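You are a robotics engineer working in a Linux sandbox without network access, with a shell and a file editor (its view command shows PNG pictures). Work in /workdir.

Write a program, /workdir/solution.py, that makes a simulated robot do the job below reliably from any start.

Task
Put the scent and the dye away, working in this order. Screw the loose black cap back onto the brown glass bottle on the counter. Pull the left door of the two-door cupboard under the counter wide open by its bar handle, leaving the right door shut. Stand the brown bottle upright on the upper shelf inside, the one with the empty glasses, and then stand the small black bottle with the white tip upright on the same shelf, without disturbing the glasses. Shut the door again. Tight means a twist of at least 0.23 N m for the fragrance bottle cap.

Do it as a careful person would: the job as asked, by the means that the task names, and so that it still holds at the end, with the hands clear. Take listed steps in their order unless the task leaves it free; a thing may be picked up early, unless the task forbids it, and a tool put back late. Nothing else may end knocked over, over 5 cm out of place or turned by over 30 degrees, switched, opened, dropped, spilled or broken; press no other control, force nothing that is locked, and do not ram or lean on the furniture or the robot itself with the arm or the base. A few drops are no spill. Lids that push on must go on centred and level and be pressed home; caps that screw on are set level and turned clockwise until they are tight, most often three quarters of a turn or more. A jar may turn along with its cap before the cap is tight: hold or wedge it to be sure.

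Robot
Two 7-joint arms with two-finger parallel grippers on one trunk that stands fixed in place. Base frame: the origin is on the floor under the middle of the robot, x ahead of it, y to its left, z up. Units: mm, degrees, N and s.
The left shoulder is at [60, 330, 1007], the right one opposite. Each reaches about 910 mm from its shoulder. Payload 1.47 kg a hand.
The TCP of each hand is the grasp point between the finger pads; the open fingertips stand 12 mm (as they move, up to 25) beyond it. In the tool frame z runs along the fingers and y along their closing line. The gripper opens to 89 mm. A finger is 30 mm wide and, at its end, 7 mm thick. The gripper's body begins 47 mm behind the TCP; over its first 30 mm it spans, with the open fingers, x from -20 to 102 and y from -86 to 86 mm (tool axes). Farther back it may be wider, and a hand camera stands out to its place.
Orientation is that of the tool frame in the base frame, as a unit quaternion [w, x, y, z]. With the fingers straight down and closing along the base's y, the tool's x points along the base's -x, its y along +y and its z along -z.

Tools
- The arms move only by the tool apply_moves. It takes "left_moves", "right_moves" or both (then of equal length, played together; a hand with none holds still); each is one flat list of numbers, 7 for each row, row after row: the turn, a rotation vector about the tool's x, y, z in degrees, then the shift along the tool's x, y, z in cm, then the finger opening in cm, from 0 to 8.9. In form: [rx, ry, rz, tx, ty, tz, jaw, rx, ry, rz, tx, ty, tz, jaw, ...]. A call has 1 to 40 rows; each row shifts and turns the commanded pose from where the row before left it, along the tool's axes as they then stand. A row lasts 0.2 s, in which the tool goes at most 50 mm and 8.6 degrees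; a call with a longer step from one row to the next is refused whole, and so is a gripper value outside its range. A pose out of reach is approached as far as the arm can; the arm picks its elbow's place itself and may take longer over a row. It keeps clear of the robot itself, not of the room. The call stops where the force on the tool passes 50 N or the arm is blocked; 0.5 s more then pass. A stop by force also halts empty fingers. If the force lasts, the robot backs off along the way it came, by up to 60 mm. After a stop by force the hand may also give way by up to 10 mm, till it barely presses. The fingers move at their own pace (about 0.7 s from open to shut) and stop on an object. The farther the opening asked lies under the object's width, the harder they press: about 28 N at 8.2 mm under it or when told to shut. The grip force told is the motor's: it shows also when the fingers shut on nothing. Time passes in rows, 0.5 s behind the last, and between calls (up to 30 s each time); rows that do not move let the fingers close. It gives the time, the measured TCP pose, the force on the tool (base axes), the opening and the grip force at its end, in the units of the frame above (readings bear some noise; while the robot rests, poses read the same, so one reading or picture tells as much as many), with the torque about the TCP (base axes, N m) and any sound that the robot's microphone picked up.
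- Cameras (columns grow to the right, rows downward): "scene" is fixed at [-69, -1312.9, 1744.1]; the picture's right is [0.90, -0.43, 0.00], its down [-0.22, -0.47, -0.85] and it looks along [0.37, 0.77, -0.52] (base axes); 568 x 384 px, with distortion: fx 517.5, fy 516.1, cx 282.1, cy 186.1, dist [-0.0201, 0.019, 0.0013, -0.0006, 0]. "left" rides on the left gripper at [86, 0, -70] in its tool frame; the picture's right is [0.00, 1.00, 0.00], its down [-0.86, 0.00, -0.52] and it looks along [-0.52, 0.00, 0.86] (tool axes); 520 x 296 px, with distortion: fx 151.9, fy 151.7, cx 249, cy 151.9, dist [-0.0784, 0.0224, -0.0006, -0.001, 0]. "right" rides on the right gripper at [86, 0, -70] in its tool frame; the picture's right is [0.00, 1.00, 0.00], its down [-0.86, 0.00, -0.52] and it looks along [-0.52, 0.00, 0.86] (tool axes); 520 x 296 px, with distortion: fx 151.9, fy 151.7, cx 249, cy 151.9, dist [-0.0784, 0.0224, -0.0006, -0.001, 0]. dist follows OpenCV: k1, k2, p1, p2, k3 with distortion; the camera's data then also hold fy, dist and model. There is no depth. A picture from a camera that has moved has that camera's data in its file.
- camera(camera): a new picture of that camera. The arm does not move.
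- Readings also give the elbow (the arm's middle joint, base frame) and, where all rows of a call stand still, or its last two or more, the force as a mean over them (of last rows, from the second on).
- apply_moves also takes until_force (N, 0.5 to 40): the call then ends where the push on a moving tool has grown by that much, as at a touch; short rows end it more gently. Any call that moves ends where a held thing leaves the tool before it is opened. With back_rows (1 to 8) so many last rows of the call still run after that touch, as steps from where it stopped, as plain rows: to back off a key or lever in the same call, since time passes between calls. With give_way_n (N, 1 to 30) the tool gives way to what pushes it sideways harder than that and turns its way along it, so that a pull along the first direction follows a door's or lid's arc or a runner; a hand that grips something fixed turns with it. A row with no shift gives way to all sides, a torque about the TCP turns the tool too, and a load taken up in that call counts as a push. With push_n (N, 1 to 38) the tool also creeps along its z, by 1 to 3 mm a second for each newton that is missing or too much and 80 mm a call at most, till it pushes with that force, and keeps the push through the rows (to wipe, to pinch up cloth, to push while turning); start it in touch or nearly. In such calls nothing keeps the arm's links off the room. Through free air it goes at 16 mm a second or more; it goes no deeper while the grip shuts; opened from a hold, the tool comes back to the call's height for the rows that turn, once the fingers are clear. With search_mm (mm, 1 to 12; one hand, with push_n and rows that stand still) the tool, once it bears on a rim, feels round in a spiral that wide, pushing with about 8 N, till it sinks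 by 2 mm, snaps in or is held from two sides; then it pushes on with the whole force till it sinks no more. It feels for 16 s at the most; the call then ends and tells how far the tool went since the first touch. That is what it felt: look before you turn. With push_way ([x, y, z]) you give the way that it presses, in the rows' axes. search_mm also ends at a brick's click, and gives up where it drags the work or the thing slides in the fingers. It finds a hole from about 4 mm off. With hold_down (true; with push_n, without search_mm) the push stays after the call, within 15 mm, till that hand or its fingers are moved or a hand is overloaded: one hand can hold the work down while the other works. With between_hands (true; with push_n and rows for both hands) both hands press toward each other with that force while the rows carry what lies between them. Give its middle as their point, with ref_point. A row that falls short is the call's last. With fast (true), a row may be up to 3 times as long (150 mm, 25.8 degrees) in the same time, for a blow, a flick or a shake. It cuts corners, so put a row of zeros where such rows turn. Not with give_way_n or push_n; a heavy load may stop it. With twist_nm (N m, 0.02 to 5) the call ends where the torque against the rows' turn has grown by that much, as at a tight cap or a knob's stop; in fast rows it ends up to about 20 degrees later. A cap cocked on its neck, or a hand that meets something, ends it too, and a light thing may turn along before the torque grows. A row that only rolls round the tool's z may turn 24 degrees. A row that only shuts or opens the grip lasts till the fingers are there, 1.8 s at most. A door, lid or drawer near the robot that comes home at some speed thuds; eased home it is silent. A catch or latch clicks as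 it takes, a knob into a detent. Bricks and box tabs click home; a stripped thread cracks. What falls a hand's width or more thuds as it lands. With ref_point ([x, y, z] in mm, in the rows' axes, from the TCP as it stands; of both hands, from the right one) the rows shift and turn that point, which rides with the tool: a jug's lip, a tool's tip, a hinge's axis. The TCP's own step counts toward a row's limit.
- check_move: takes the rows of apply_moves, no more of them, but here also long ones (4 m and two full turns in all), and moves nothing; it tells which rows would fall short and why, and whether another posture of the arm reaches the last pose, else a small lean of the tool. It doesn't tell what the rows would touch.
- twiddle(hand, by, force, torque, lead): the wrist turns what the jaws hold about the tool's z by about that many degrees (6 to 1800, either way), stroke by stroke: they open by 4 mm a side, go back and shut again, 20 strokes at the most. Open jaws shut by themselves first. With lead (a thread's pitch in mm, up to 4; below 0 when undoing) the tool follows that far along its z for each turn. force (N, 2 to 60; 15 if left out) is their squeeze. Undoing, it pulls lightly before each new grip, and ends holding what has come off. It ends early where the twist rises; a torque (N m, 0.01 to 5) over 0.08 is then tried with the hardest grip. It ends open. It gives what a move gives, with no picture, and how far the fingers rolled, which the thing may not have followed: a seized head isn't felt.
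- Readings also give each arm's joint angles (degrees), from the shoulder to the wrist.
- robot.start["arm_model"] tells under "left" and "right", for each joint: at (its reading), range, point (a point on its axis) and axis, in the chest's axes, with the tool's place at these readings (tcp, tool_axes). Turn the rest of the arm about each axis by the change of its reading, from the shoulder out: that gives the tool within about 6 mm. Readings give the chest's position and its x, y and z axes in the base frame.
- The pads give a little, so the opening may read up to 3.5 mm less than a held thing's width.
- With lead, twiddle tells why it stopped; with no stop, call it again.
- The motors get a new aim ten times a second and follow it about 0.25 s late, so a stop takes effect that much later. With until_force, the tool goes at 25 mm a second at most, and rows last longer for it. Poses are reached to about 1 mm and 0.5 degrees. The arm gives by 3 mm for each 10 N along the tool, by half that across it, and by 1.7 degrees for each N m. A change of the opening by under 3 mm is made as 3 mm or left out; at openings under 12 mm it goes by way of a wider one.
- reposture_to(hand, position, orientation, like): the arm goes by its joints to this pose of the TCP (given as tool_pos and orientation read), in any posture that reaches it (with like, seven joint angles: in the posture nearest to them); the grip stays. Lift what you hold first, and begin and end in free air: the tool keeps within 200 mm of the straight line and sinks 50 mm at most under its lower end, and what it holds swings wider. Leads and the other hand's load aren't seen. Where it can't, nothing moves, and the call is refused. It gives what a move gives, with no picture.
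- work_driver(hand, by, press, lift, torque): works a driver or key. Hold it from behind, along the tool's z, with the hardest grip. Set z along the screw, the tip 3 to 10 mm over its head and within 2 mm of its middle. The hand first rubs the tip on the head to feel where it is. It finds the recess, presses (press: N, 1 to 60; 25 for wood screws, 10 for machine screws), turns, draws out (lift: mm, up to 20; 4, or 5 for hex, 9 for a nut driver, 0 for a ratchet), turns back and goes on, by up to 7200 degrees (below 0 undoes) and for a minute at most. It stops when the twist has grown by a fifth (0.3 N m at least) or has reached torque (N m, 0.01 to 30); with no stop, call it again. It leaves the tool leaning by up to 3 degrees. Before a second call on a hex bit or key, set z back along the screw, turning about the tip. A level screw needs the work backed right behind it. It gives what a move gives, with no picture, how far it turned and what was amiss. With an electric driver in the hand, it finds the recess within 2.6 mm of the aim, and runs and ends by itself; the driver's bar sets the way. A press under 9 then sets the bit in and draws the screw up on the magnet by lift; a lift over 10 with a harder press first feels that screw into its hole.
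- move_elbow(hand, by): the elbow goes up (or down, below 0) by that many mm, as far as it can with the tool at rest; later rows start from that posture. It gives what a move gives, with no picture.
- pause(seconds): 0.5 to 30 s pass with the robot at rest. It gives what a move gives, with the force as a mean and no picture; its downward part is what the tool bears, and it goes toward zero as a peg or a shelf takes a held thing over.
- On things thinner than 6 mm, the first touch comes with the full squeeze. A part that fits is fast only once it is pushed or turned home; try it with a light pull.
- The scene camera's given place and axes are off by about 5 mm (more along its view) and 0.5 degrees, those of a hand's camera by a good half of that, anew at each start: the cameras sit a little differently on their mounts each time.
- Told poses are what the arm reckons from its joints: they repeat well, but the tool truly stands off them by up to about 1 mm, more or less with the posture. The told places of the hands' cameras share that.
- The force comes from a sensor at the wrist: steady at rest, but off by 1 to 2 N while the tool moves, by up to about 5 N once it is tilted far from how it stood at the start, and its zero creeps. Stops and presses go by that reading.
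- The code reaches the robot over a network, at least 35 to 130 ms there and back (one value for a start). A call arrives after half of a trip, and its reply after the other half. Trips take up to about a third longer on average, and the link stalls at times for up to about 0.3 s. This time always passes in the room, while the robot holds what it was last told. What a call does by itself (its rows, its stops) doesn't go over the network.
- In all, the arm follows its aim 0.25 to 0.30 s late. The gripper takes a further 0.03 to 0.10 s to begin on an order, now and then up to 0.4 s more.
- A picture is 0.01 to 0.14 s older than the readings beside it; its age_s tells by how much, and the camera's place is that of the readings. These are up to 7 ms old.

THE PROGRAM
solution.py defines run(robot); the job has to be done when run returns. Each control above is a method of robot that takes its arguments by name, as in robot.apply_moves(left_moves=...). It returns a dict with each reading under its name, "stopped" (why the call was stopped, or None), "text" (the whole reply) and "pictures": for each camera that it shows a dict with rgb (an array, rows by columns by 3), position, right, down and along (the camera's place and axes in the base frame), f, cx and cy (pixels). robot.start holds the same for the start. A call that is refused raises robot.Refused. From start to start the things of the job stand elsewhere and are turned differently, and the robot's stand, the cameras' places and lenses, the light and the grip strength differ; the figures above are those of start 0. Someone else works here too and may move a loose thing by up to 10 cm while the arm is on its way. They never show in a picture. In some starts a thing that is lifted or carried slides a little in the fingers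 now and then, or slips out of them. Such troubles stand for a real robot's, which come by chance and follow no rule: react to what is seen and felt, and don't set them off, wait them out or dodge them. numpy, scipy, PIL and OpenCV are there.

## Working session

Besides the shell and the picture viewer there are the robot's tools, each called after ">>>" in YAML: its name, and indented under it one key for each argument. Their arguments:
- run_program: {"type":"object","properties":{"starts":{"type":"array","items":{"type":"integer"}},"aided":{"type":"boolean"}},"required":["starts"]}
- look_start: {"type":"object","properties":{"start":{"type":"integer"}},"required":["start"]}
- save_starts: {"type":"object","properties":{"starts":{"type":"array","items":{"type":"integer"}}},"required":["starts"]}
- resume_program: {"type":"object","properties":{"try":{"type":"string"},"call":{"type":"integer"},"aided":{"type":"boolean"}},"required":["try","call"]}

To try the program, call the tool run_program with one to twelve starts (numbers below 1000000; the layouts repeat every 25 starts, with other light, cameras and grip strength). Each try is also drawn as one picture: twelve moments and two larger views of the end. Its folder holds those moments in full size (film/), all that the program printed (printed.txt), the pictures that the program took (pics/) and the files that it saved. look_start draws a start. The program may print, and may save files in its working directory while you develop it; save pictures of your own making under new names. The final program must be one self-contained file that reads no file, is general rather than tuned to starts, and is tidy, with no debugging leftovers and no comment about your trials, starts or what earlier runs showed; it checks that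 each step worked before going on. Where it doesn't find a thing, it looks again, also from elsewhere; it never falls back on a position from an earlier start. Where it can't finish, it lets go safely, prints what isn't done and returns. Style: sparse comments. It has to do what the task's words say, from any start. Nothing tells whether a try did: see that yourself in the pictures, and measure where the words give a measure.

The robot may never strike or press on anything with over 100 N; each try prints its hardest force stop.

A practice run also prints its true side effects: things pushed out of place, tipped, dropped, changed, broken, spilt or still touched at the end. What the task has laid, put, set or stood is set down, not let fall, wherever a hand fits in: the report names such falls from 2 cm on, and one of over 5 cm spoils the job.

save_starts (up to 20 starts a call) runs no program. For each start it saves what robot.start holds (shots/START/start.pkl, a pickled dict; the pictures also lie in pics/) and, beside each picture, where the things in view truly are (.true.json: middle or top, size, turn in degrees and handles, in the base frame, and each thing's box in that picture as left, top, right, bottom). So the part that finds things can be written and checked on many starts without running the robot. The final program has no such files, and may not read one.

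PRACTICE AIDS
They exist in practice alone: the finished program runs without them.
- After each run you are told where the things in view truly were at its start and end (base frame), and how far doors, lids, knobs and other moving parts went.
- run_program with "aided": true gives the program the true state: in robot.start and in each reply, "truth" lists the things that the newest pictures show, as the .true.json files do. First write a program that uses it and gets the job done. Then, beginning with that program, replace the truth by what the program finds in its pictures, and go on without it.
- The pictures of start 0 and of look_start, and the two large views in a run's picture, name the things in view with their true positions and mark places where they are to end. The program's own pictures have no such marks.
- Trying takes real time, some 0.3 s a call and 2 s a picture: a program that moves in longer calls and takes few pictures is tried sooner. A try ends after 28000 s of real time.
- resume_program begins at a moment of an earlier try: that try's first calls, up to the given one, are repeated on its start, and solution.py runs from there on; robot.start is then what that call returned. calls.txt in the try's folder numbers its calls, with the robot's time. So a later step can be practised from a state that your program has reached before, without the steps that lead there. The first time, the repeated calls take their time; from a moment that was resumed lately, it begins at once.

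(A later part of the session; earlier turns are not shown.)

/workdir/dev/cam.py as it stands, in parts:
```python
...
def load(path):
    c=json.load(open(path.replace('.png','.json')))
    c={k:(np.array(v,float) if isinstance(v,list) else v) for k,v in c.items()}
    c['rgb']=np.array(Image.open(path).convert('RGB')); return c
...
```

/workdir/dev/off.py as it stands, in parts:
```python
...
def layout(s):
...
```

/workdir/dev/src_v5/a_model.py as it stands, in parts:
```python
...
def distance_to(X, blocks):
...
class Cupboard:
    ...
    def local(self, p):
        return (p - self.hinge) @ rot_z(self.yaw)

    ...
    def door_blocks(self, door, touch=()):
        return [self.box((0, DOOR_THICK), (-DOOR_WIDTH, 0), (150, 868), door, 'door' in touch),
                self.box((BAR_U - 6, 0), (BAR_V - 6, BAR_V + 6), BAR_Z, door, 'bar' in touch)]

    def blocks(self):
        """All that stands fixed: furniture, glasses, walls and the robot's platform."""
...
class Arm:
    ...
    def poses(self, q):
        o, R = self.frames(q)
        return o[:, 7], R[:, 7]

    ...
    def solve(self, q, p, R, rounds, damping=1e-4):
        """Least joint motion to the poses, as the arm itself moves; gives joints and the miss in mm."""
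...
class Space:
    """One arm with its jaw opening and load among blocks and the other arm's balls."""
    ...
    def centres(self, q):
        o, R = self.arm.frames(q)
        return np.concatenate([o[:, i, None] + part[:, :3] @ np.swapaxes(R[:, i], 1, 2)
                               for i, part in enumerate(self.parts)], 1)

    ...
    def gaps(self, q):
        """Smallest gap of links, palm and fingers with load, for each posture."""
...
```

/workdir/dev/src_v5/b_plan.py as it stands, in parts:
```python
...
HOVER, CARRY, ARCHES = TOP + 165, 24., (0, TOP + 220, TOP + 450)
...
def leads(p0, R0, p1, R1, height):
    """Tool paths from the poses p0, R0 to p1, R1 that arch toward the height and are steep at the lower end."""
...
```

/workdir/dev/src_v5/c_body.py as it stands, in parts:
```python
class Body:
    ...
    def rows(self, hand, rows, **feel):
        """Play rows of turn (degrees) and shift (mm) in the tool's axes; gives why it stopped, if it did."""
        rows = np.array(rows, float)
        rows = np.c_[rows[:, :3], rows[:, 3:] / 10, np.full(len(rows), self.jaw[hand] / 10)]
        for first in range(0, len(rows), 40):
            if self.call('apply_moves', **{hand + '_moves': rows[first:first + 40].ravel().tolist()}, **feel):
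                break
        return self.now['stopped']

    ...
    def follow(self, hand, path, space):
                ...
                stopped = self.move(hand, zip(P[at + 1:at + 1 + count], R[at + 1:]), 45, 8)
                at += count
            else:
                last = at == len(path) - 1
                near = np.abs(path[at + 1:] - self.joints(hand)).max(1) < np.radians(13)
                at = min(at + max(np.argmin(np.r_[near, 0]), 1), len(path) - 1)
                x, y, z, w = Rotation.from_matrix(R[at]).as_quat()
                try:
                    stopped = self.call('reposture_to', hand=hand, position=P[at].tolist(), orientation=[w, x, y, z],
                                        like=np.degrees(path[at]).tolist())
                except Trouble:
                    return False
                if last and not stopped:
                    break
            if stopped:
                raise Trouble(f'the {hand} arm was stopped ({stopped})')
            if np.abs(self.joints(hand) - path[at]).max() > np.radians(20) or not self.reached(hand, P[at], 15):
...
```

View /workdir/dev/a.png

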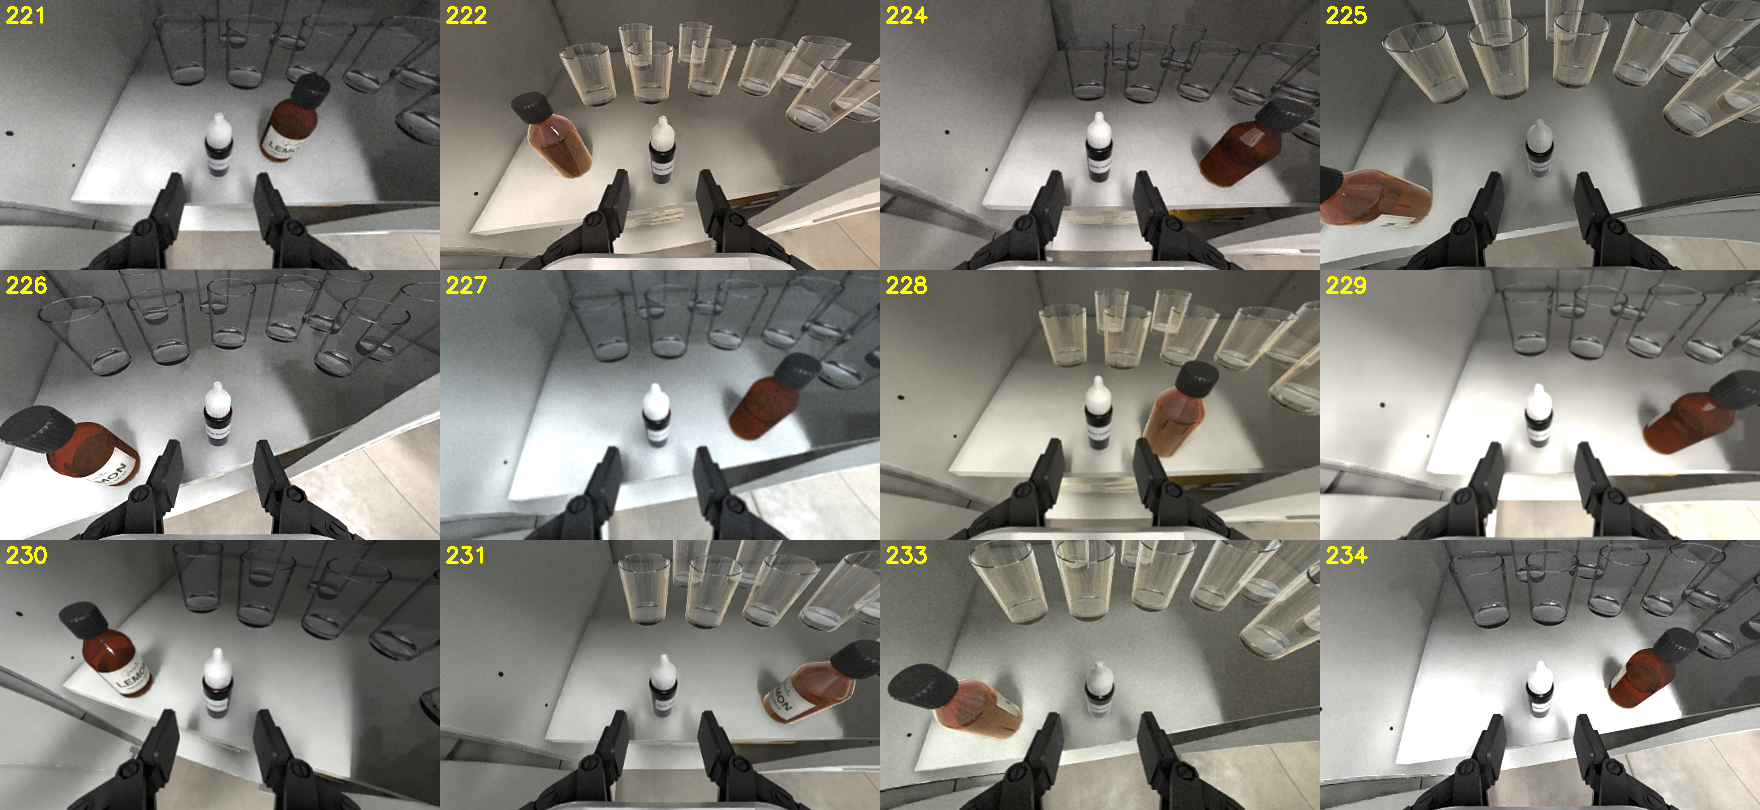

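>>> run_program:
  starts: [1010,2036,5112,7314,9040,12341,23417,34568,45694,56720,67846,78972]

```text
start 1010: the program ran to its end; ended at 283 s after 126 calls; force stops 0; side effects: none; picture: runs/049_start1010/film.png
truly, at the start (base frame, mm): lemon fragrance bottle middle [868.0, -14.0, 960.0], turned -36.0 degrees; left wax counter cupboard door middle [532.0, 86.0, 510.0], turned to 0.0 degrees (shut 0.0, open 94.0); dye bottle middle [610.0, 83.0, 954.0], turned -90.0 degrees; fragrance bottle cap middle [610.0, -120.0, 919.0], turned -90.0 degrees; dropper cap middle [610.0, 83.0, 989.0], turned -90.0 degrees
truly, at the end (base frame, mm): lemon fragrance bottle middle [599.0, 165.0, 569.0], turned 89.0 degrees; left wax counter cupboard door middle [532.0, 86.0, 510.0], turned to -0.0 degrees (shut 0.0, open 94.0); dye bottle middle [601.0, -37.0, 564.0], turned -105.0 degrees; fragrance bottle cap middle [599.0, 165.0, 615.0], turned 22.0 degrees; dropper cap middle [601.0, -37.0, 599.0], turned -105.0 degrees
truly, parts that move: left wax counter cupboard door turns from 0 (shut) to 94 (open) degrees: 0 at the start, 0 to 71 on the way, -0 at the end; right wax counter cupboard door turns from 0 (shut) to 94 (open) degrees: 0 at the start, 0 to 0 on the way, 0 at the end; second wax counter drawer slides from 0 (shut) to 475 (open) mm: 0 at the start, 0 to 0 on the way, 0 at the end; third wax counter drawer slides from 0 (shut) to 475 (open) mm: 0 at the start, 0 to 0 on the way, 0 at the end; top wax counter drawer slides from 0 (shut) to 475 (open) mm: 0 at the start, 0 to 0 on the way, 0 at the end
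Done.

start 2036: the program ran to its end; ended at 312 s after 142 calls; force stops 0; side effects: none; picture: runs/049_start2036/film.png
truly, at the start (base frame, mm): lemon fragrance bottle middle [791.0, -137.0, 960.0], turned 166.0 degrees; left wax counter cupboard door middle [582.0, -64.0, 510.0], turned to 0.0 degrees (shut 0.0, open 94.0); dye bottle middle [660.0, 166.0, 954.0], turned -90.0 degrees
truly, at the end (base frame, mm): lemon fragrance bottle middle [647.0, 15.0, 569.0], turned 147.0 degrees; left wax counter cupboard door middle [582.0, -64.0, 510.0], turned to -0.0 degrees (shut 0.0, open 94.0); dye bottle middle [645.0, -105.0, 564.0], turned -108.0 degrees; fragrance bottle cap middle [647.0, 15.0, 615.0], turned -37.0 degrees; dropper cap middle [645.0, -105.0, 599.0], turned -108.0 degrees
truly, parts that move: left wax counter cupboard door turns from 0 (shut) to 94 (open) degrees: 0 at the start, 0 to 87.8 on the way, -0 at the end; right wax counter cupboard door turns from 0 (shut) to 94 (open) degrees: 0 at the start, 0 to 0 on the way, 0 at the end; second wax counter drawer slides from 0 (shut) to 475 (open) mm: 0 at the start, 0 to 0 on the way, 0 at the end; third wax counter drawer slides from 0 (shut) to 475 (open) mm: 0 at the start, 0 to 0 on the way, 0 at the end; top wax counter drawer slides from 0 (shut) to 475 (open) mm: 0 at the start, 0 to 0 on the way, 0 at the end
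Done.

start 5112: the program ran to its end; ended at 328 s after 136 calls; force stops 0; side effects: none; picture: runs/049_start5112/film.png
truly, at the start (base frame, mm): lemon fragrance bottle middle [651.0, -342.0, 960.0], turned 99.0 degrees; left wax counter cupboard door middle [632.0, -14.0, 510.0], turned to 0.0 degrees (shut 0.0, open 94.0); dye bottle middle [710.0, -32.0, 954.0], turned -90.0 degrees
truly, at the end (base frame, mm): lemon fragrance bottle middle [700.0, -93.0, 569.0], turned 58.0 degrees; left wax counter cupboard door middle [632.0, -14.0, 510.0], turned to -0.0 degrees (shut 0.0, open 94.0); dye bottle middle [700.0, 28.0, 564.0], turned -54.0 degrees; dropper cap middle [700.0, 28.0, 599.0], turned -54.0 degrees
truly, parts that move: left wax counter cupboard door turns from 0 (shut) to 94 (open) degrees: 0 at the start, 0 to 87.6 on the way, -0 at the end; right wax counter cupboard door turns from 0 (shut) to 94 (open) degrees: 0 at the start, 0 to 0 on the way, 0 at the end; second wax counter drawer slides from 0 (shut) to 475 (open) mm: 0 at the start, 0 to 0 on the way, 0 at the end; third wax counter drawer slides from 0 (shut) to 475 (open) mm: 0 at the start, 0 to 0 on the way, 0 at the end
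Done.

start 7314: the program ran to its end; ended at 317 s after 137 calls; force stops 0; side effects: none; picture: runs/049_start7314/film.png
truly, at the start (base frame, mm): lemon fragrance bottle middle [909.0, 134.0, 960.0], turned 141.0 degrees; left wax counter cupboard door middle [632.0, -14.0, 510.0], turned to 0.0 degrees (shut 0.0, open 94.0); dye bottle middle [710.0, 130.0, 954.0], turned -90.0 degrees; dropper cap middle [710.0, 130.0, 989.0], turned -90.0 degrees
truly, at the end (base frame, mm): lemon fragrance bottle middle [697.0, 65.0, 569.0], turned 151.0 degrees; left wax counter cupboard door middle [632.0, -14.0, 510.0], turned to -0.0 degrees (shut 0.0, open 94.0); dye bottle middle [697.0, -55.0, 564.0], turned -103.0 degrees; dropper cap middle [697.0, -55.0, 599.0], turned -103.0 degrees; fragrance bottle cap middle [697.0, 65.0, 615.0], turned -62.0 degrees
truly, parts that move: left wax counter cupboard door turns from 0 (shut) to 94 (open) degrees: 0 at the start, 0 to 87.8 on the way, -0 at the end; top wax counter drawer slides from 0 (shut) to 475 (open) mm: 0 at the start, 0 to 0 on the way, 0 at the end; second wax counter drawer slides from 0 (shut) to 475 (open) mm: 0 at the start, 0 to 0 on the way, 0 at the end; right wax counter cupboard door turns from 0 (shut) to 94 (open) degrees: 0 at the start, 0 to 0 on the way, 0 at the end; third wax counter drawer slides from 0 (shut) to 475 (open) mm: 0 at the start, 0 to 0 on the way, 0 at the end
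Done.

start 9040: the program ran to its end; ended at 326 s after 145 calls; force stops 0; side effects: none; picture: runs/049_start9040/film.png
truly, at the start (base frame, mm): lemon fragrance bottle middle [676.0, -356.0, 960.0], turned -57.0 degrees; left wax counter cupboard door middle [632.0, -13.0, 510.0], turned to 0.0 degrees (shut 0.0, open 94.0); dye bottle middle [710.0, -24.0, 954.0], turned -90.0 degrees; dropper cap middle [710.0, -24.0, 989.0], turned -90.0 degrees
truly, at the end (base frame, mm): lemon fragrance bottle middle [701.0, 66.0, 569.0], turned 84.0 degrees; left wax counter cupboard door middle [632.0, -13.0, 510.0], turned to -0.0 degrees (shut 0.0, open 94.0); dye bottle middle [702.0, -56.0, 564.0], turned -75.0 degrees; dropper cap middle [702.0, -56.0, 599.0], turned -75.0 degrees; fragrance bottle cap middle [701.0, 66.0, 615.0], turned 62.0 degrees
truly, parts that move: left wax counter cupboard door turns from 0 (shut) to 94 (open) degrees: 0 at the start, 0 to 87.7 on the way, -0 at the end; right wax counter cupboard door turns from 0 (shut) to 94 (open) degrees: 0 at the start, 0 to 0 on the way, 0 at the end; second wax counter drawer slides from 0 (shut) to 475 (open) mm: 0 at the start, 0 to 0 on the way, 0 at the end; third wax counter drawer slides from 0 (shut) to 475 (open) mm: 0 at the start, 0 to 0 on the way, 0 at the end; top wax counter drawer slides from 0 (shut) to 475 (open) mm: 0 at the start, 0 to 0 on the way, 0 at the end
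Done.

start 12341: the program ran to its end; ended at 316 s after 138 calls; force stops 0; side effects: none; picture: runs/049_start12341/film.png
truly, at the start (base frame, mm): lemon fragrance bottle middle [881.0, -25.0, 960.0], turned 67.0 degrees; left wax counter cupboard door middle [632.0, 36.0, 510.0], turned to 0.0 degrees (shut 0.0, open 94.0); dye bottle middle [679.0, 80.0, 954.0], turned -90.0 degrees; dropper cap middle [679.0, 80.0, 989.0], turned -90.0 degrees
truly, at the end (base frame, mm): lemon fragrance bottle middle [701.0, -46.0, 569.0], turned 128.0 degrees; left wax counter cupboard door middle [632.0, 36.0, 510.0], turned to -0.0 degrees (shut 0.0, open 94.0); dye bottle middle [701.0, 34.0, 564.0], turned -73.0 degrees; dropper cap middle [701.0, 34.0, 599.0], turned -73.0 degrees
truly, parts that move: left wax counter cupboard door turns from 0 (shut) to 94 (open) degrees: 0 at the start, 0 to 87.8 on the way, -0 at the end; right wax counter cupboard door turns from 0 (shut) to 94 (open) degrees: 0 at the start, 0 to 0 on the way, 0 at the end
Done.

start 23417: the program ran to its end; ended at 604 s after 268 calls; force stops 0; side effects: none; picture: runs/049_start23417/film.png
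truly, at the start (base frame, mm): lemon fragrance bottle middle [468.0, -823.0, 960.0], turned 115.0 degrees; left wax counter cupboard door middle [508.0, -527.0, 510.0], turned to 0.0 degrees (shut 0.0, open 94.0); dye bottle middle [678.0, -636.0, 954.0], turned -135.0 degrees; fragrance bottle cap middle [417.0, -728.0, 919.0], turned -135.0 degrees
truly, at the end (base frame, mm): left wax counter cupboard door middle [508.0, -527.0, 510.0], turned to -0.0 degrees (shut 0.0, open 94.0)
truly, parts that move: left wax counter cupboard door turns from 0 (shut) to 94 (open) degrees: 0 at the start, 0 to 87.7 on the way, -0 at the end; right wax counter cupboard door turns from 0 (shut) to 94 (open) degrees: 0 at the start, 0 to 0 on the way, 0 at the end; top wax counter drawer slides from 0 (shut) to 475 (open) mm: 0 at the start, 0 to 0 on the way, 0 at the end; second wax counter drawer slides from 0 (shut) to 475 (open) mm: 0 at the start, 0 to 0 on the way, 0 at the end; third wax counter drawer slides from 0 (shut) to 475 (open) mm: 0 at the start, 0 to 0 on the way, 0 at the end
Trouble: the bottle slid in the fingers.
Trouble: no way was found to set the bottle down.
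Trouble: the right hand was stopped (stopped in row 18 (right hand): the arm was blocked (forearm on something outside); the commanded pose is now the measured one).
Trouble: the dye slid in the fingers.
Done.

start 34568: the program ran to its end; ended at 488 s after 207 calls; force stops 0; side effects: none; picture: runs/049_start34568/film.png
truly, at the start (base frame, mm): lemon fragrance bottle middle [736.0, -106.0, 960.0], turned -160.0 degrees; left wax counter cupboard door middle [632.0, 36.0, 510.0], turned to 0.0 degrees (shut 0.0, open 94.0); dye bottle middle [759.0, 80.0, 954.0], turned -90.0 degrees; fragrance bottle cap middle [710.0, -170.0, 919.0], turned -90.0 degrees
truly, at the end (base frame, mm): left wax counter cupboard door middle [632.0, 36.0, 510.0], turned to -0.0 degrees (shut 0.0, open 94.0); dye bottle middle [701.0, 112.0, 564.0], turned -56.0 degrees; dropper cap middle [701.0, 112.0, 599.0], turned -56.0 degrees
truly, parts that move: left wax counter cupboard door turns from 0 (shut) to 94 (open) degrees: 0 at the start, 0 to 88 on the way, -0 at the end; right wax counter cupboard door turns from 0 (shut) to 94 (open) degrees: 0 at the start, 0 to 0 on the way, 0 at the end; top wax counter drawer slides from 0 (shut) to 475 (open) mm: 0 at the start, 0 to 0 on the way, 0 at the end; second wax counter drawer slides from 0 (shut) to 475 (open) mm: 0 at the start, 0 to 0 on the way, 0 at the end; third wax counter drawer slides from 0 (shut) to 475 (open) mm: 0 at the start, 0 to 0 on the way, 0 at the end
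Trouble: the dye slid in the fingers.
Trouble: the dye slid in the fingers.
Done.

start 45694: the program ran to its end; ended at 537 s after 268 calls; force stops 0; side effects: none; picture: runs/049_start45694/film.png
truly, at the start (base frame, mm): lemon fragrance bottle middle [718.0, -239.0, 960.0], turned -177.0 degrees; left wax counter cupboard door middle [682.0, 36.0, 510.0], turned to 0.0 degrees (shut 0.0, open 94.0); dye bottle middle [760.0, 39.0, 954.0], turned -90.0 degrees
truly, at the end (base frame, mm): left wax counter cupboard door middle [682.0, 36.0, 510.0], turned to -0.0 degrees (shut 0.0, open 94.0); dye bottle middle [745.0, 33.0, 564.0], turned -75.0 degrees; dropper cap middle [745.0, 33.0, 599.0], turned -75.0 degrees; right wax counter cupboard door middle [682.0, -349.0, 510.0], turned to 0.0 degrees (shut 0.0, open 94.0)
truly, parts that move: left wax counter cupboard door turns from 0 (shut) to 94 (open) degrees: 0 at the start, 0 to 88 on the way, -0 at the end; right wax counter cupboard door turns from 0 (shut) to 94 (open) degrees: 0 at the start, 0 to 0 on the way, 0 at the end
Trouble: no way was found to the cap.
Trouble: the right hand was stopped (stopped in row 8 (right hand): the held thing left the tool; the commanded pose is now the measured one).
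Trouble: the bottle slid in the fingers.
Trouble: the bottle slid in the fingers.
Done.

start 56720: the program ran to its end; ended at 338 s after 156 calls; force stops 0; side effects: none; picture: runs/049_start56720/film.png
truly, at the start (base frame, mm): lemon fragrance bottle middle [646.0, -44.0, 960.0], turned -45.0 degrees; left wax counter cupboard door middle [632.0, -14.0, 510.0], turned to 0.0 degrees (shut 0.0, open 94.0); dye bottle middle [623.0, 30.0, 954.0], turned -90.0 degrees; dropper cap middle [623.0, 30.0, 989.0], turned -90.0 degrees
truly, at the end (base frame, mm): lemon fragrance bottle middle [695.0, -136.0, 569.0], turned -87.0 degrees; left wax counter cupboard door middle [632.0, -14.0, 510.0], turned to -0.0 degrees (shut 0.0, open 94.0); dye bottle middle [695.0, -17.0, 564.0], turned -67.0 degrees; dropper cap middle [695.0, -17.0, 599.0], turned -67.0 degrees; decoration mould middle [856.0, -324.0, 921.0], turned -78.0 degrees
truly, parts that move: left wax counter cupboard door turns from 0 (shut) to 94 (open) degrees: 0 at the start, 0 to 88.1 on the way, -0 at the end; right wax counter cupboard door turns from 0 (shut) to 94 (open) degrees: 0 at the start, 0 to 0 on the way, 0 at the end
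Done.

start 67846: the program ran to its end; ended at 328 s after 140 calls; force stops 0; side effects: none; picture: runs/049_start67846/film.png
truly, at the start (base frame, mm): lemon fragrance bottle middle [647.0, 126.0, 960.0], turned -133.0 degrees; left wax counter cupboard door middle [582.0, 136.0, 510.0], turned to 0.0 degrees (shut 0.0, open 94.0); dye bottle middle [709.0, 180.0, 954.0], turned -90.0 degrees; fragrance bottle cap middle [660.0, -70.0, 919.0], turned -90.0 degrees
truly, at the end (base frame, mm): lemon fragrance bottle middle [651.0, 51.0, 569.0], turned -112.0 degrees; left wax counter cupboard door middle [582.0, 136.0, 510.0], turned to -0.0 degrees (shut 0.0, open 94.0); dye bottle middle [647.0, 172.0, 564.0], turned -90.0 degrees; dropper cap middle [647.0, 172.0, 599.0], turned -90.0 degrees; fragrance bottle cap middle [651.0, 51.0, 615.0], turned -36.0 degrees
truly, parts that move: left wax counter cupboard door turns from 0 (shut) to 94 (open) degrees: 0 at the start, 0 to 82.1 on the way, -0 at the end; right wax counter cupboard door turns from 0 (shut) to 94 (open) degrees: 0 at the start, 0 to 0 on the way, 0 at the end; top wax counter drawer slides from 0 (shut) to 475 (open) mm: 0 at the start, 0 to 0 on the way, 0 at the end; second wax counter drawer slides from 0 (shut) to 475 (open) mm: 0 at the start, 0 to 0 on the way, 0 at the end; third wax counter drawer slides from 0 (shut) to 475 (open) mm: 0 at the start, 0 to 0 on the way, 0 at the end
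Done.

start 78972: the program ran to its end; ended at 339 s after 151 calls; force stops 0; side effects: none; picture: runs/049_start78972/film.png
truly, at the start (base frame, mm): lemon fragrance bottle middle [656.0, -84.0, 960.0], turned 147.0 degrees; left wax counter cupboard door middle [582.0, -64.0, 510.0], turned to 0.0 degrees (shut 0.0, open 94.0); dye bottle middle [553.0, -20.0, 954.0], turned -90.0 degrees; dropper cap middle [553.0, -20.0, 989.0], turned -90.0 degrees
truly, at the end (base frame, mm): lemon fragrance bottle middle [680.0, 13.0, 569.0], turned 99.0 degrees; left wax counter cupboard door middle [582.0, -64.0, 510.0], turned to -0.0 degrees (shut 0.0, open 94.0); dye bottle middle [651.0, -66.0, 564.0], turned -72.0 degrees; dropper cap middle [651.0, -66.0, 599.0], turned -72.0 degrees; fragrance bottle cap middle [680.0, 13.0, 615.0], turned -130.0 degrees
truly, parts that move: left wax counter cupboard door turns from 0 (shut) to 94 (open) degrees: 0 at the start, 0 to 87.6 on the way, -0 at the end; right wax counter cupboard door turns from 0 (shut) to 94 (open) degrees: 0 at the start, 0 to 0 on the way, 0 at the end; second wax counter drawer slides from 0 (shut) to 475 (open) mm: 0 at the start, 0 to 0 on the way, 0 at the end; third wax counter drawer slides from 0 (shut) to 475 (open) mm: 0 at the start, 0 to 0 on the way, 0 at the end; top wax counter drawer slides from 0 (shut) to 475 (open) mm: 0 at the start, 0 to 0 on the way, 0 at the end
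Done.
```

View /workdir/runs/049_start23417/film.png

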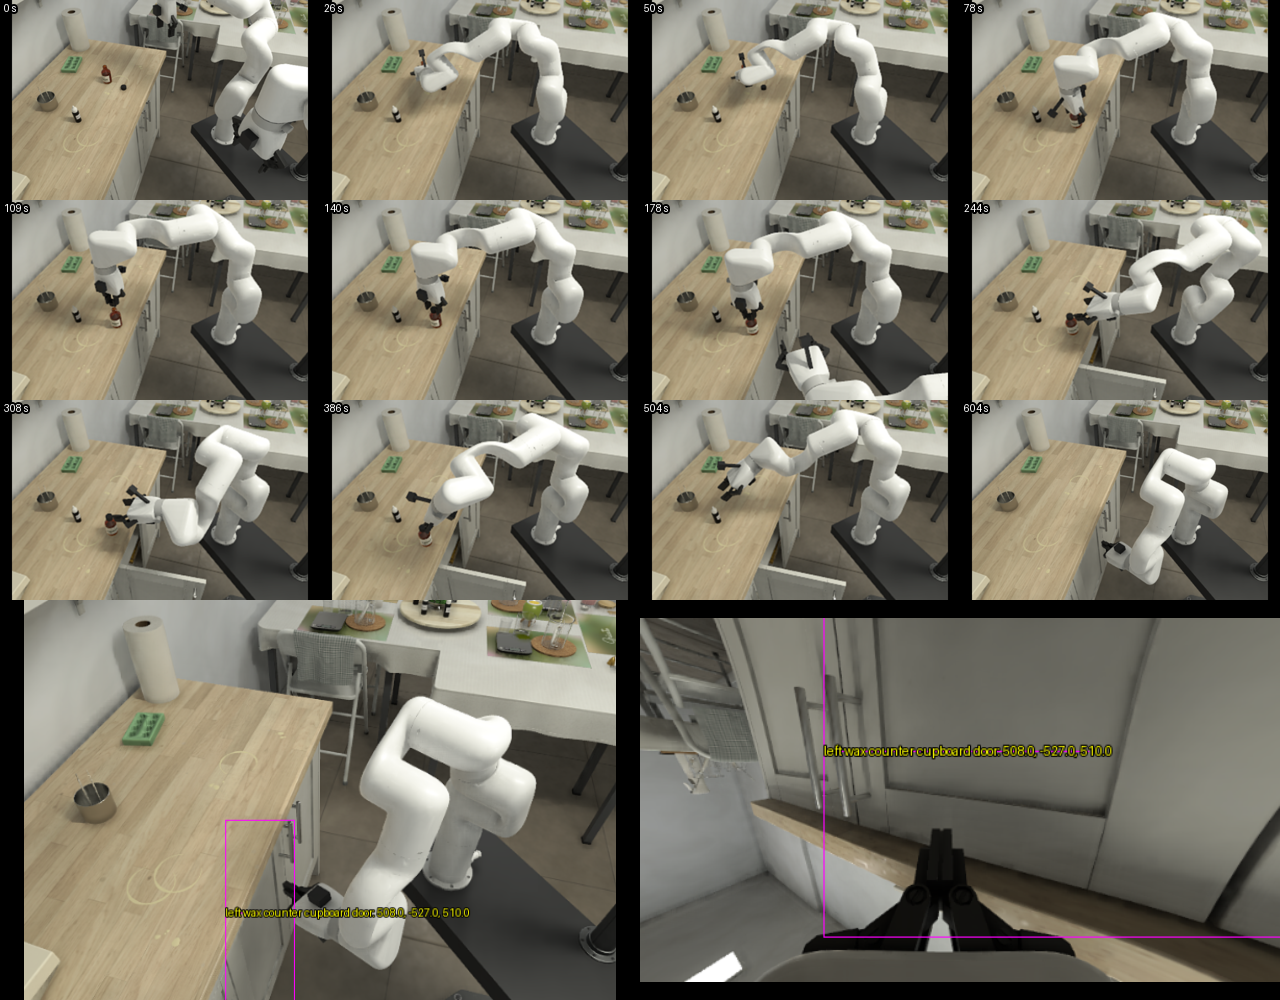

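```bash
cd /workdir; cut -d' ' -f1,2,4 runs/049_start23417/calls.txt | sed -n 75,268p | tr '\n' ';' | sed 's/apply_moves/m/g; s/reposture_to/R/g; s/camera/CAM/g'; echo; ls runs/049_start23417/pics | grep png | tr '\n' ' '; cat runs/049_start23417/printed.txt
```

```text
75 137.6 CAM;76 139.7 m;77 140.9 m;78 141.1 CAM;79 142.7 m;80 142.8 CAM;81 148.8 m;82 154.7 m;83 157.8 m;84 159.6 m;85 160.8 pause;86 161.6 m;87 164.6 m;88 166.0 m;89 167.5 m;90 169.0 m;91 170.3 m;92 172.7 m;93 175.3 m;94 175.5 CAM;95 178.4 m;96 178.6 CAM;97 180.3 m;98 181.6 m;99 181.8 CAM;100 183.1 m;101 191.2 m;102 197.4 m;103 198.4 R;104 201.3 m;105 202.5 R;106 208.0 m;107 208.9 R;108 209.8 m;109 209.9 CAM;110 210.9 m;111 212.8 m;112 214.1 m;113 218.9 m;114 220.6 m;115 221.9 m;116 243.7 m;117 243.8 CAM;118 245.8 m;119 245.9 CAM;120 248.3 m;121 250.1 m;122 250.2 CAM;123 252.0 m;124 252.1 CAM;125 268.0 m;126 268.1 CAM;127 270.8 m;128 270.9 CAM;129 272.7 m;130 274.0 m;131 274.1 CAM;132 276.0 m;133 276.1 CAM;134 276.3 CAM;135 276.5 CAM;136 292.8 m;137 293.9 R;138 296.4 m;139 297.6 R;140 299.3 m;141 300.5 R;142 302.1 m;143 303.1 R;144 307.4 m;145 308.4 R;146 309.3 m;147 309.4 CAM;148 311.4 m;149 311.5 CAM;150 313.6 m;151 315.4 m;152 315.6 CAM;153 317.1 m;154 317.4 CAM;155 323.7 m;156 329.6 m;157 329.7 CAM;158 332.6 m;159 332.8 CAM;160 334.5 m;161 335.8 m;162 335.9 CAM;163 337.8 m;164 337.9 CAM;165 338.1 CAM;166 338.3 CAM;167 346.0 m;168 346.1 CAM;169 366.3 m;170 367.5 R;171 369.4 m;172 370.5 R;173 372.2 m;174 373.3 R;175 375.4 m;176 376.5 R;177 379.1 m;178 380.2 R;179 381.3 R;180 382.4 R;181 383.5 R;182 384.7 R;183 385.9 R;184 387.0 R;185 388.2 R;186 389.4 R;187 390.6 R;188 391.9 R;189 393.1 R;190 394.4 R;191 397.5 m;192 398.5 R;193 399.4 m;194 399.5 CAM;195 401.8 m;196 401.9 CAM;197 404.4 m;198 406.2 m;199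 406.3 CAM;200 408.2 m;201 408.3 CAM;202 416.1 m;203 416.2 CAM;204 418.7 m;205 421.3 m;206 421.5 CAM;207 423.4 m;208 424.7 m;209 424.8 CAM;210 426.7 m;211 452.0 m;212 452.1 CAM;213 454.3 m;214 454.4 CAM;215 457.5 m;216 458.8 m;217 458.9 CAM;218 460.7 m;219 460.8 CAM;220 463.8 m;221 463.9 CAM;222 467.1 m;223 467.2 CAM;224 469.2 m;225 470.5 m;226 470.6 CAM;227 472.2 m;228 472.4 CAM;229 472.7 CAM;230 472.9 CAM;231 476.3 m;232 476.4 CAM;233 504.3 m;234 504.4 CAM;235 506.8 m;236 506.9 CAM;237 509.3 m;238 510.6 m;239 510.8 CAM;240 512.6 m;241 512.7 CAM;242 525.4 m;243 526.5 R;244 528.9 m;245 537.8 m;246 542.3 m;247 543.4 R;248 544.3 m;249 544.5 CAM;250 546.9 m;251 549.4 m;252 549.5 CAM;253 551.4 m;254 552.7 m;255 553.0 CAM;256 555.0 m;257 570.3 m;258 571.4 R;259 576.0 m;260 577.1 R;261 580.5 m;262 581.6 R;263 590.5 m;264 591.4 m;265 592.3 m;266 600.2 m;267 602.4 m;268 603.6 m;
000_left.png 000_right.png 000_scene.png 005_right.png 007_right.png 011_right.png 013_right.png 016_right.png 018_right.png 022_right.png 024_scene.png 025_left.png 026_right.png 028_right.png 031_right.png 033_right.png 037_right.png 039_right.png 042_right.png 044_right.png 048_right.png 052_right.png 064_right.png 075_right.png 093_right.png 097_right.png 099_right.png 116_right.png 119_right.png 122_right.png 134_right.png 144_right.png 146_right.png 149_right.png 151_right.png 154_right.png 156_right.png 159_right.png 161_scene.png 162_left.png 163_right.png 177_right.png 179_right.png 182_right.png 184_right.png 188_right.png 190_right.png 193_right.png 195_scene.png 196_left.png 197_right.png 199_right.png 227_right.png 229_right.png 233_right.png 235_right.png 237_right.png 240_right.png 243_right.png 247_right.png 249_right.png 252_right.png 254_right.png 256_right.png 258_right.png 261_right.png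 263_scene.png 264_left.png 265_right.png 267_right.png 270_right.png 272_right.png 275_right.png 277_right.png 286_right.png 289_right.png 292_right.png Trouble: the bottle slid in the fingers.
Trouble: no way was found to set the bottle down.
Trouble: the right hand was stopped (stopped in row 18 (right hand): the arm was blocked (forearm on something outside); the commanded pose is now the measured one).
Trouble: the dye slid in the fingers.
Done.
```

```bash
cd /workdir; ls -la runs/049_start23417 | head; sed -n 120,170p runs/049_start23417/calls.txt | tr '\n' ';' | sed 's/apply_moves/m/g'; echo; python3 - <<'E'
import json,glob
for f in sorted(glob.glob('runs/049_start23417/pics/*.json')):
    n=int(f.split('/')[-1][:3])
    if n>=134:
        d=json.load(open(f)); print(f.split('/')[-1][:-5],[round(x) for x in d['position']],[round(x,2) for x in d['along']],{k:v for k,v in d.items() if 'time' in k})
E
```

```text
total 1520
drwxr-xr-x   4 agent agent    4096 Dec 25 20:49 .
drwxr-xr-x 172 agent agent    4096 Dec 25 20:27 ..
-rw-r--r--   1 agent agent    5917 Jan  1  1970 calls.txt
drwxr-xr-x   2 agent agent    4096 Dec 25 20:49 film
-rw-r--r--   1 agent agent 1419088 Jan  1  1970 film.png
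drwxr-xr-x   2 agent agent    4096 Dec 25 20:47 pics
-rw-r--r--   1 agent agent     301 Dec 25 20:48 printed.txt
-rw-r--r--   1 agent agent  106102 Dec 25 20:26 solution.py
120 248.3 s m;121 250.1 s m;122 250.2 s camera;123 252.0 s m;124 252.1 s camera;125 268.0 s m;126 268.1 s camera;127 270.8 s m;128 270.9 s camera;129 272.7 s m;130 274.0 s m;131 274.1 s camera;132 276.0 s m;133 276.1 s camera;134 276.3 s camera;135 276.5 s camera;136 292.8 s m;137 293.9 s reposture_to;138 296.4 s m;139 297.6 s reposture_to;140 299.3 s m;141 300.5 s reposture_to;142 302.1 s m;143 303.1 s reposture_to;144 307.4 s m;145 308.4 s reposture_to;146 309.3 s m;147 309.4 s camera;148 311.4 s m;149 311.5 s camera;150 313.6 s m;151 315.4 s m;152 315.6 s camera;153 317.1 s m;154 317.4 s camera;155 323.7 s m;156 329.6 s m;157 329.7 s camera;158 332.6 s m;159 332.8 s camera;160 334.5 s m;161 335.8 s m;162 335.9 s camera;163 337.8 s m;164 337.9 s camera;165 338.1 s camera;166 338.3 s camera;167 346.0 s m;168 346.1 s camera;169 366.3 s m;170 367.5 s reposture_to;
134_right [362, -400, 747] [0.0, -0.98, 0.19] {}
144_right [505, -434, 1184] [0.34, -0.39, -0.86] {}
146_right [507, -428, 1098] [0.34, -0.39, -0.86] {}
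149_right [553, -483, 1061] [0.34, -0.39, -0.86] {}
151_right [553, -483, 1085] [0.34, -0.39, -0.86] {}
154_right [556, -481, 1084] [0.26, -0.44, -0.86] {}
156_right [557, -481, 1061] [0.26, -0.44, -0.86] {}
159_right [524, -428, 1093] [0.26, -0.44, -0.86] {}
161_scene [693, 120, 1712] [-0.36, -0.62, -0.7] {}
162_left [254, 303, 1318] [0.33, 0.39, -0.86] {}
163_right [520, -420, 1184] [0.26, -0.44, -0.86] {}
177_right [503, -420, 1180] [0.41, -0.47, -0.78] {}
179_right [497, -412, 1083] [0.41, -0.48, -0.78] {}
182_right [547, -469, 1057] [0.42, -0.47, -0.77] {}
184_right [547, -470, 1081] [0.42, -0.47, -0.77] {}
188_right [579, -440, 1082] [0.52, -0.36, -0.78] {}
190_right [580, -440, 1057] [0.52, -0.36, -0.77] {}
193_right [525, -402, 1081] [0.52, -0.36, -0.77] {}
195_scene [693, 120, 1712] [-0.36, -0.62, -0.7] {}
196_left [254, 303, 1318] [0.33, 0.39, -0.86] {}
197_right [519, -397, 1180] [0.52, -0.36, -0.77] {}
199_right [617, -462, 1191] [0.0, -0.01, -1.0] {}
227_right [566, -378, 1184] [0.23, -0.46, -0.86] {}
229_right [571, -376, 1098] [0.23, -0.46, -0.86] {}
233_right [602, -439, 1061] [0.23, -0.46, -0.86] {}
235_right [602, -439, 1084] [0.23, -0.46, -0.86] {}
237_right [454, -423, 711] [0.36, -0.36, -0.86] {}
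240_right [564, -535, 670] [0.37, -0.37, -0.86] {}
243_right [520, -491, 703] [0.37, -0.37, -0.86] {}
247_right [634, -618, 1185] [0.24, -0.07, -0.97] {}
249_right [630, -617, 1114] [0.25, -0.07, -0.97] {}
252_right [686, -632, 1058] [0.25, -0.07, -0.97] {}
254_right [685, -632, 1083] [0.25, -0.07, -0.97] {}
256_right [696, -632, 1103] [0.2, -0.02, -0.98] {}
258_right [695, -632, 1077] [0.21, -0.02, -0.98] {}
261_right [647, -627, 1127] [0.21, -0.02, -0.98] {}
263_scene [693, 120, 1712] [-0.36, -0.62, -0.7] {}
264_left [254, 303, 1318] [0.33, 0.39, -0.86] {}
265_right [640, -627, 1185] [0.21, -0.02, -0.98] {}
267_right [682, -627, 1191] [0.0, -0.0, -1.0] {}
270_right [609, -619, 1185] [0.39, -0.03, -0.92] {}
272_right [607, -620, 1105] [0.39, -0.03, -0.92] {}
275_right [673, -624, 1059] [0.38, -0.04, -0.92] {}
277_right [673, -624, 1083] [0.38, -0.04, -0.92] {}
286_right [418, -484, 709] [0.18, -0.34, -0.92] {}
289_right [492, -631, 670] [0.17, -0.35, -0.92] {}
292_right [466, -580, 712] [0.17, -0.35, -0.92] {}
```

```bash
cd /workdir; cp solution.py dev/good_047.py; cat > solution.py <<'E'
def run(robot):
    s = robot.start
    print({k: v for k, v in s.items() if k.startswith('right') or k in ('stopped', 'time_s')})
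    robot.camera(camera='scene')
E
```

```text
(no output)
```

>>> resume_program:
  try: "049_start23417"
  call: 155

```text
start 23417: the program ran to its end; ended at 324 s after 1 calls; force stops 0; side effects: oil lemon is still touched; picture: runs/050_start23417/film.png
truly, at the start (base frame, mm): lemon fragrance bottle middle [468.0, -823.0, 960.0], turned 115.0 degrees; left wax counter cupboard door middle [508.0, -527.0, 510.0], turned to 0.0 degrees (shut 0.0, open 94.0); dye bottle middle [678.0, -636.0, 954.0], turned -135.0 degrees; fragrance bottle cap middle [417.0, -728.0, 919.0], turned -135.0 degrees
truly, at the end (base frame, mm): lemon fragrance bottle middle [472.0, -442.0, 668.0], turned 179.0 degrees; left wax counter cupboard door middle [490.0, -260.0, 510.0], turned to 87.5 degrees (shut 0.0, open 94.0); dye bottle middle [678.0, -636.0, 954.0], turned -135.0 degrees; fragrance bottle cap middle [472.0, -442.0, 714.0], turned -59.0 degrees; candle glass middle [738.0, -676.0, 565.0], turned 45.0 degrees; candle glass middle [653.0, -747.0, 565.0], turned 65.0 degrees; candle glass middle [576.0, -839.0, 565.0], turned 85.0 degrees; dropper cap middle [678.0, -636.0, 989.0], turned -135.0 degrees; candle glass middle [370.0, -860.0, 565.0], turned 5.0 degrees
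truly, parts that move: left wax counter cupboard door turns from 0 (shut) to 94 (open) degrees: 0 at the start, 0 to 87.7 on the way, 87.5 at the end; right wax counter cupboard door turns from 0 (shut) to 94 (open) degrees: 0 at the start, 0 to 0 on the way, 0 at the end; top wax counter drawer slides from 0 (shut) to 475 (open) mm: 0 at the start, 0 to 0 on the way, 0 at the end
{'stopped': 'stopped in row 18 (right hand): the arm was blocked (forearm on something outside); the commanded pose is now the measured one', 'time_s': 323.7, 'right_tool_pos': [470.3, -440.3, 660.0], 'right_orientation': [0.218, 0.754, -0.318, 0.532], 'right_force': [0.2, -0.4, -3.8], 'right_wrist_torque': [-0.18, -0.25, 0.03], 'right_gripper_width': 46.0, 'right_grip_force': 27.7, 'right_joint angles': [23.2, 77.7, -6.3, 130.1, 57.4, -78.0, 29.0], 'right_elbow': [336.0, -218.1, 1018.1], "right joints allow a turn about the tool's z of": [160.0, -340.0]}
```

>>> resume_program:
  try: "049_start23417"
  call: 154

```text
start 23417: the program ran to its end; ended at 318 s after 1 calls; force stops 0; side effects: oil lemon is still touched; picture: runs/051_start23417/film.png
truly, at the start (base frame, mm): lemon fragrance bottle middle [468.0, -823.0, 960.0], turned 115.0 degrees; left wax counter cupboard door middle [508.0, -527.0, 510.0], turned to 0.0 degrees (shut 0.0, open 94.0); dye bottle middle [678.0, -636.0, 954.0], turned -135.0 degrees; fragrance bottle cap middle [417.0, -728.0, 919.0], turned -135.0 degrees
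truly, at the end (base frame, mm): lemon fragrance bottle middle [574.0, -500.0, 984.0], turned 176.0 degrees; left wax counter cupboard door middle [487.0, -264.0, 510.0], turned to 86.2 degrees (shut 0.0, open 94.0); dye bottle middle [678.0, -636.0, 954.0], turned -135.0 degrees; fragrance bottle cap middle [574.0, -500.0, 1029.0], turned -62.0 degrees; dropper cap middle [678.0, -636.0, 989.0], turned -135.0 degrees; candle wick middle [758.0, -779.0, 973.0], turned -15.0 degrees; candle wick middle [781.0, -778.0, 973.0], turned -55.0 degrees; wick tin middle [770.0, -790.0, 940.0], turned -135.0 degrees; candle wick middle [759.0, -801.0, 973.0], turned -135.0 degrees; candle wick middle [782.0, -801.0, 973.0], turned -95.0 degrees
truly, parts that move: left wax counter cupboard door turns from 0 (shut) to 94 (open) degrees: 0 at the start, 0 to 87.7 on the way, 86.2 at the end; right wax counter cupboard door turns from 0 (shut) to 94 (open) degrees: 0 at the start, 0 to 0 on the way, 0 at the end; top wax counter drawer slides from 0 (shut) to 475 (open) mm: 0 at the start, 0 to 0 on the way, 0 at the end
{'stopped': None, 'time_s': 317.4, 'right_tool_pos': [572.1, -498.0, 976.2], 'right_orientation': [0.235, 0.745, -0.336, 0.526], 'right_force': [0.1, -0.5, -3.9], 'right_wrist_torque': [-0.19, -0.24, 0.04], 'right_gripper_width': 46.0, 'right_grip_force': 28.1, 'right_joint angles': [3.6, 19.5, 3.7, 133.7, 66.9, -58.3, -26.5], 'right_elbow': [206.8, -318.0, 1265.8]}
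```

```bash
cd /workdir; cp dev/good_047.py solution.py; ls runs | tail -3; ls runs/05[01]*/pics
```

```text
049_start9040
050_start23417
051_start23417
runs/050_start23417/pics:
187_scene.json
187_scene.png

runs/051_start23417/pics:
185_right.json
185_right.png
186_scene.json
186_scene.png
```

View /workdir/runs/050_start23417/pics/187_scene.png

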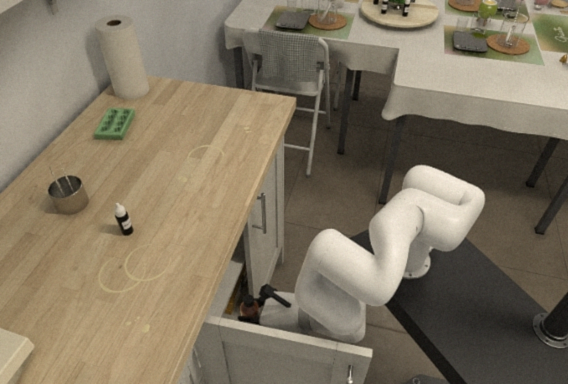

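```bash
cd /workdir; cat > dev/t15.py <<'E'
exec(open('dev/off.py').read())
d,cup,th,arms=layout(17); a=arms['right']; print(cup.hinge,cup.yaw)
q0=np.radians([3.6, 19.5, 3.7, 133.7, 66.9, -58.3, -26.5]); q1=np.radians([23.2, 77.7, -6.3, 130.1, 57.4, -78.0, 29.0])
sp=Space(a,46,[]); print(a.poses(q1)[0])
for door in (86.2,87.5):
    bl=cup.blocks()+cup.door_blocks(door)
    X=sp.centres(q1); dd=np.array([distance_to(X,[b])[0]-sp.radius for b in bl])[:,8:]
    for k in np.argsort(dd.min(1))[:4]:
        i=dd[k].argmin(); print(door,'block',k,'link',sp.link[8+i],'gap',dd[k,i].round(1),'ball',cup.local(X[0,8+i]).round(),sp.radius[8+i])
(p0,),(R0,)=a.poses(q0); (p1,),(R1,)=a.poses(q1)
for h in ARCHES:
    X,M=leads(p0[None],R0[None],p1[None],R1[None],h); q=q0
    for p,R in zip(X[0],M[0]): q,miss=a.solve(q,p,R,5)
    print(h,np.degrees(q).round(1),miss, Space(a,46,cup.blocks()+cup.door_blocks(87.7)).gaps(q))
E
python3 dev/t15.py
```

```text
[ 638. -384.    0.] -45
[[ 470.7 -440.4  660.4]]
86.2 block 15 link 3 gap -5.2 ball [-312.  -91.  876.] 57.0
86.2 block 12 link 4 gap 18.7 ball [-325. -240.  705.] 51.0
86.2 block 16 link 3 gap 29.8 ball [-312.  -91.  876.] 57.0
86.2 block 0 link 7 gap 102.4 ball [-121. -159.  773.] 22.0
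87.5 block 15 link 3 gap 0.2 ball [-309.  -75.  906.] 57.0
87.5 block 12 link 4 gap 18.7 ball [-325. -240.  705.] 51.0
87.5 block 16 link 3 gap 36.2 ball [-312.  -91.  876.] 57.0
87.5 block 0 link 7 gap 102.4 ball [-121. -159.  773.] 22.0
0 [[  7.6  77.9   4.  128.   51.  -89.2  18.9]] [0.] [[21.6 71.5 70.5]]
1130.0 [[ 10.5  77.6   2.  128.4  52.4 -87.2  20.9]] [0.] [[19.5 71.5 70.5]]
1360.0 [[  7.9  77.8   3.8 128.   51.2 -89.   19.1]] [0.] [[21.5 71.5 70.5]]
```

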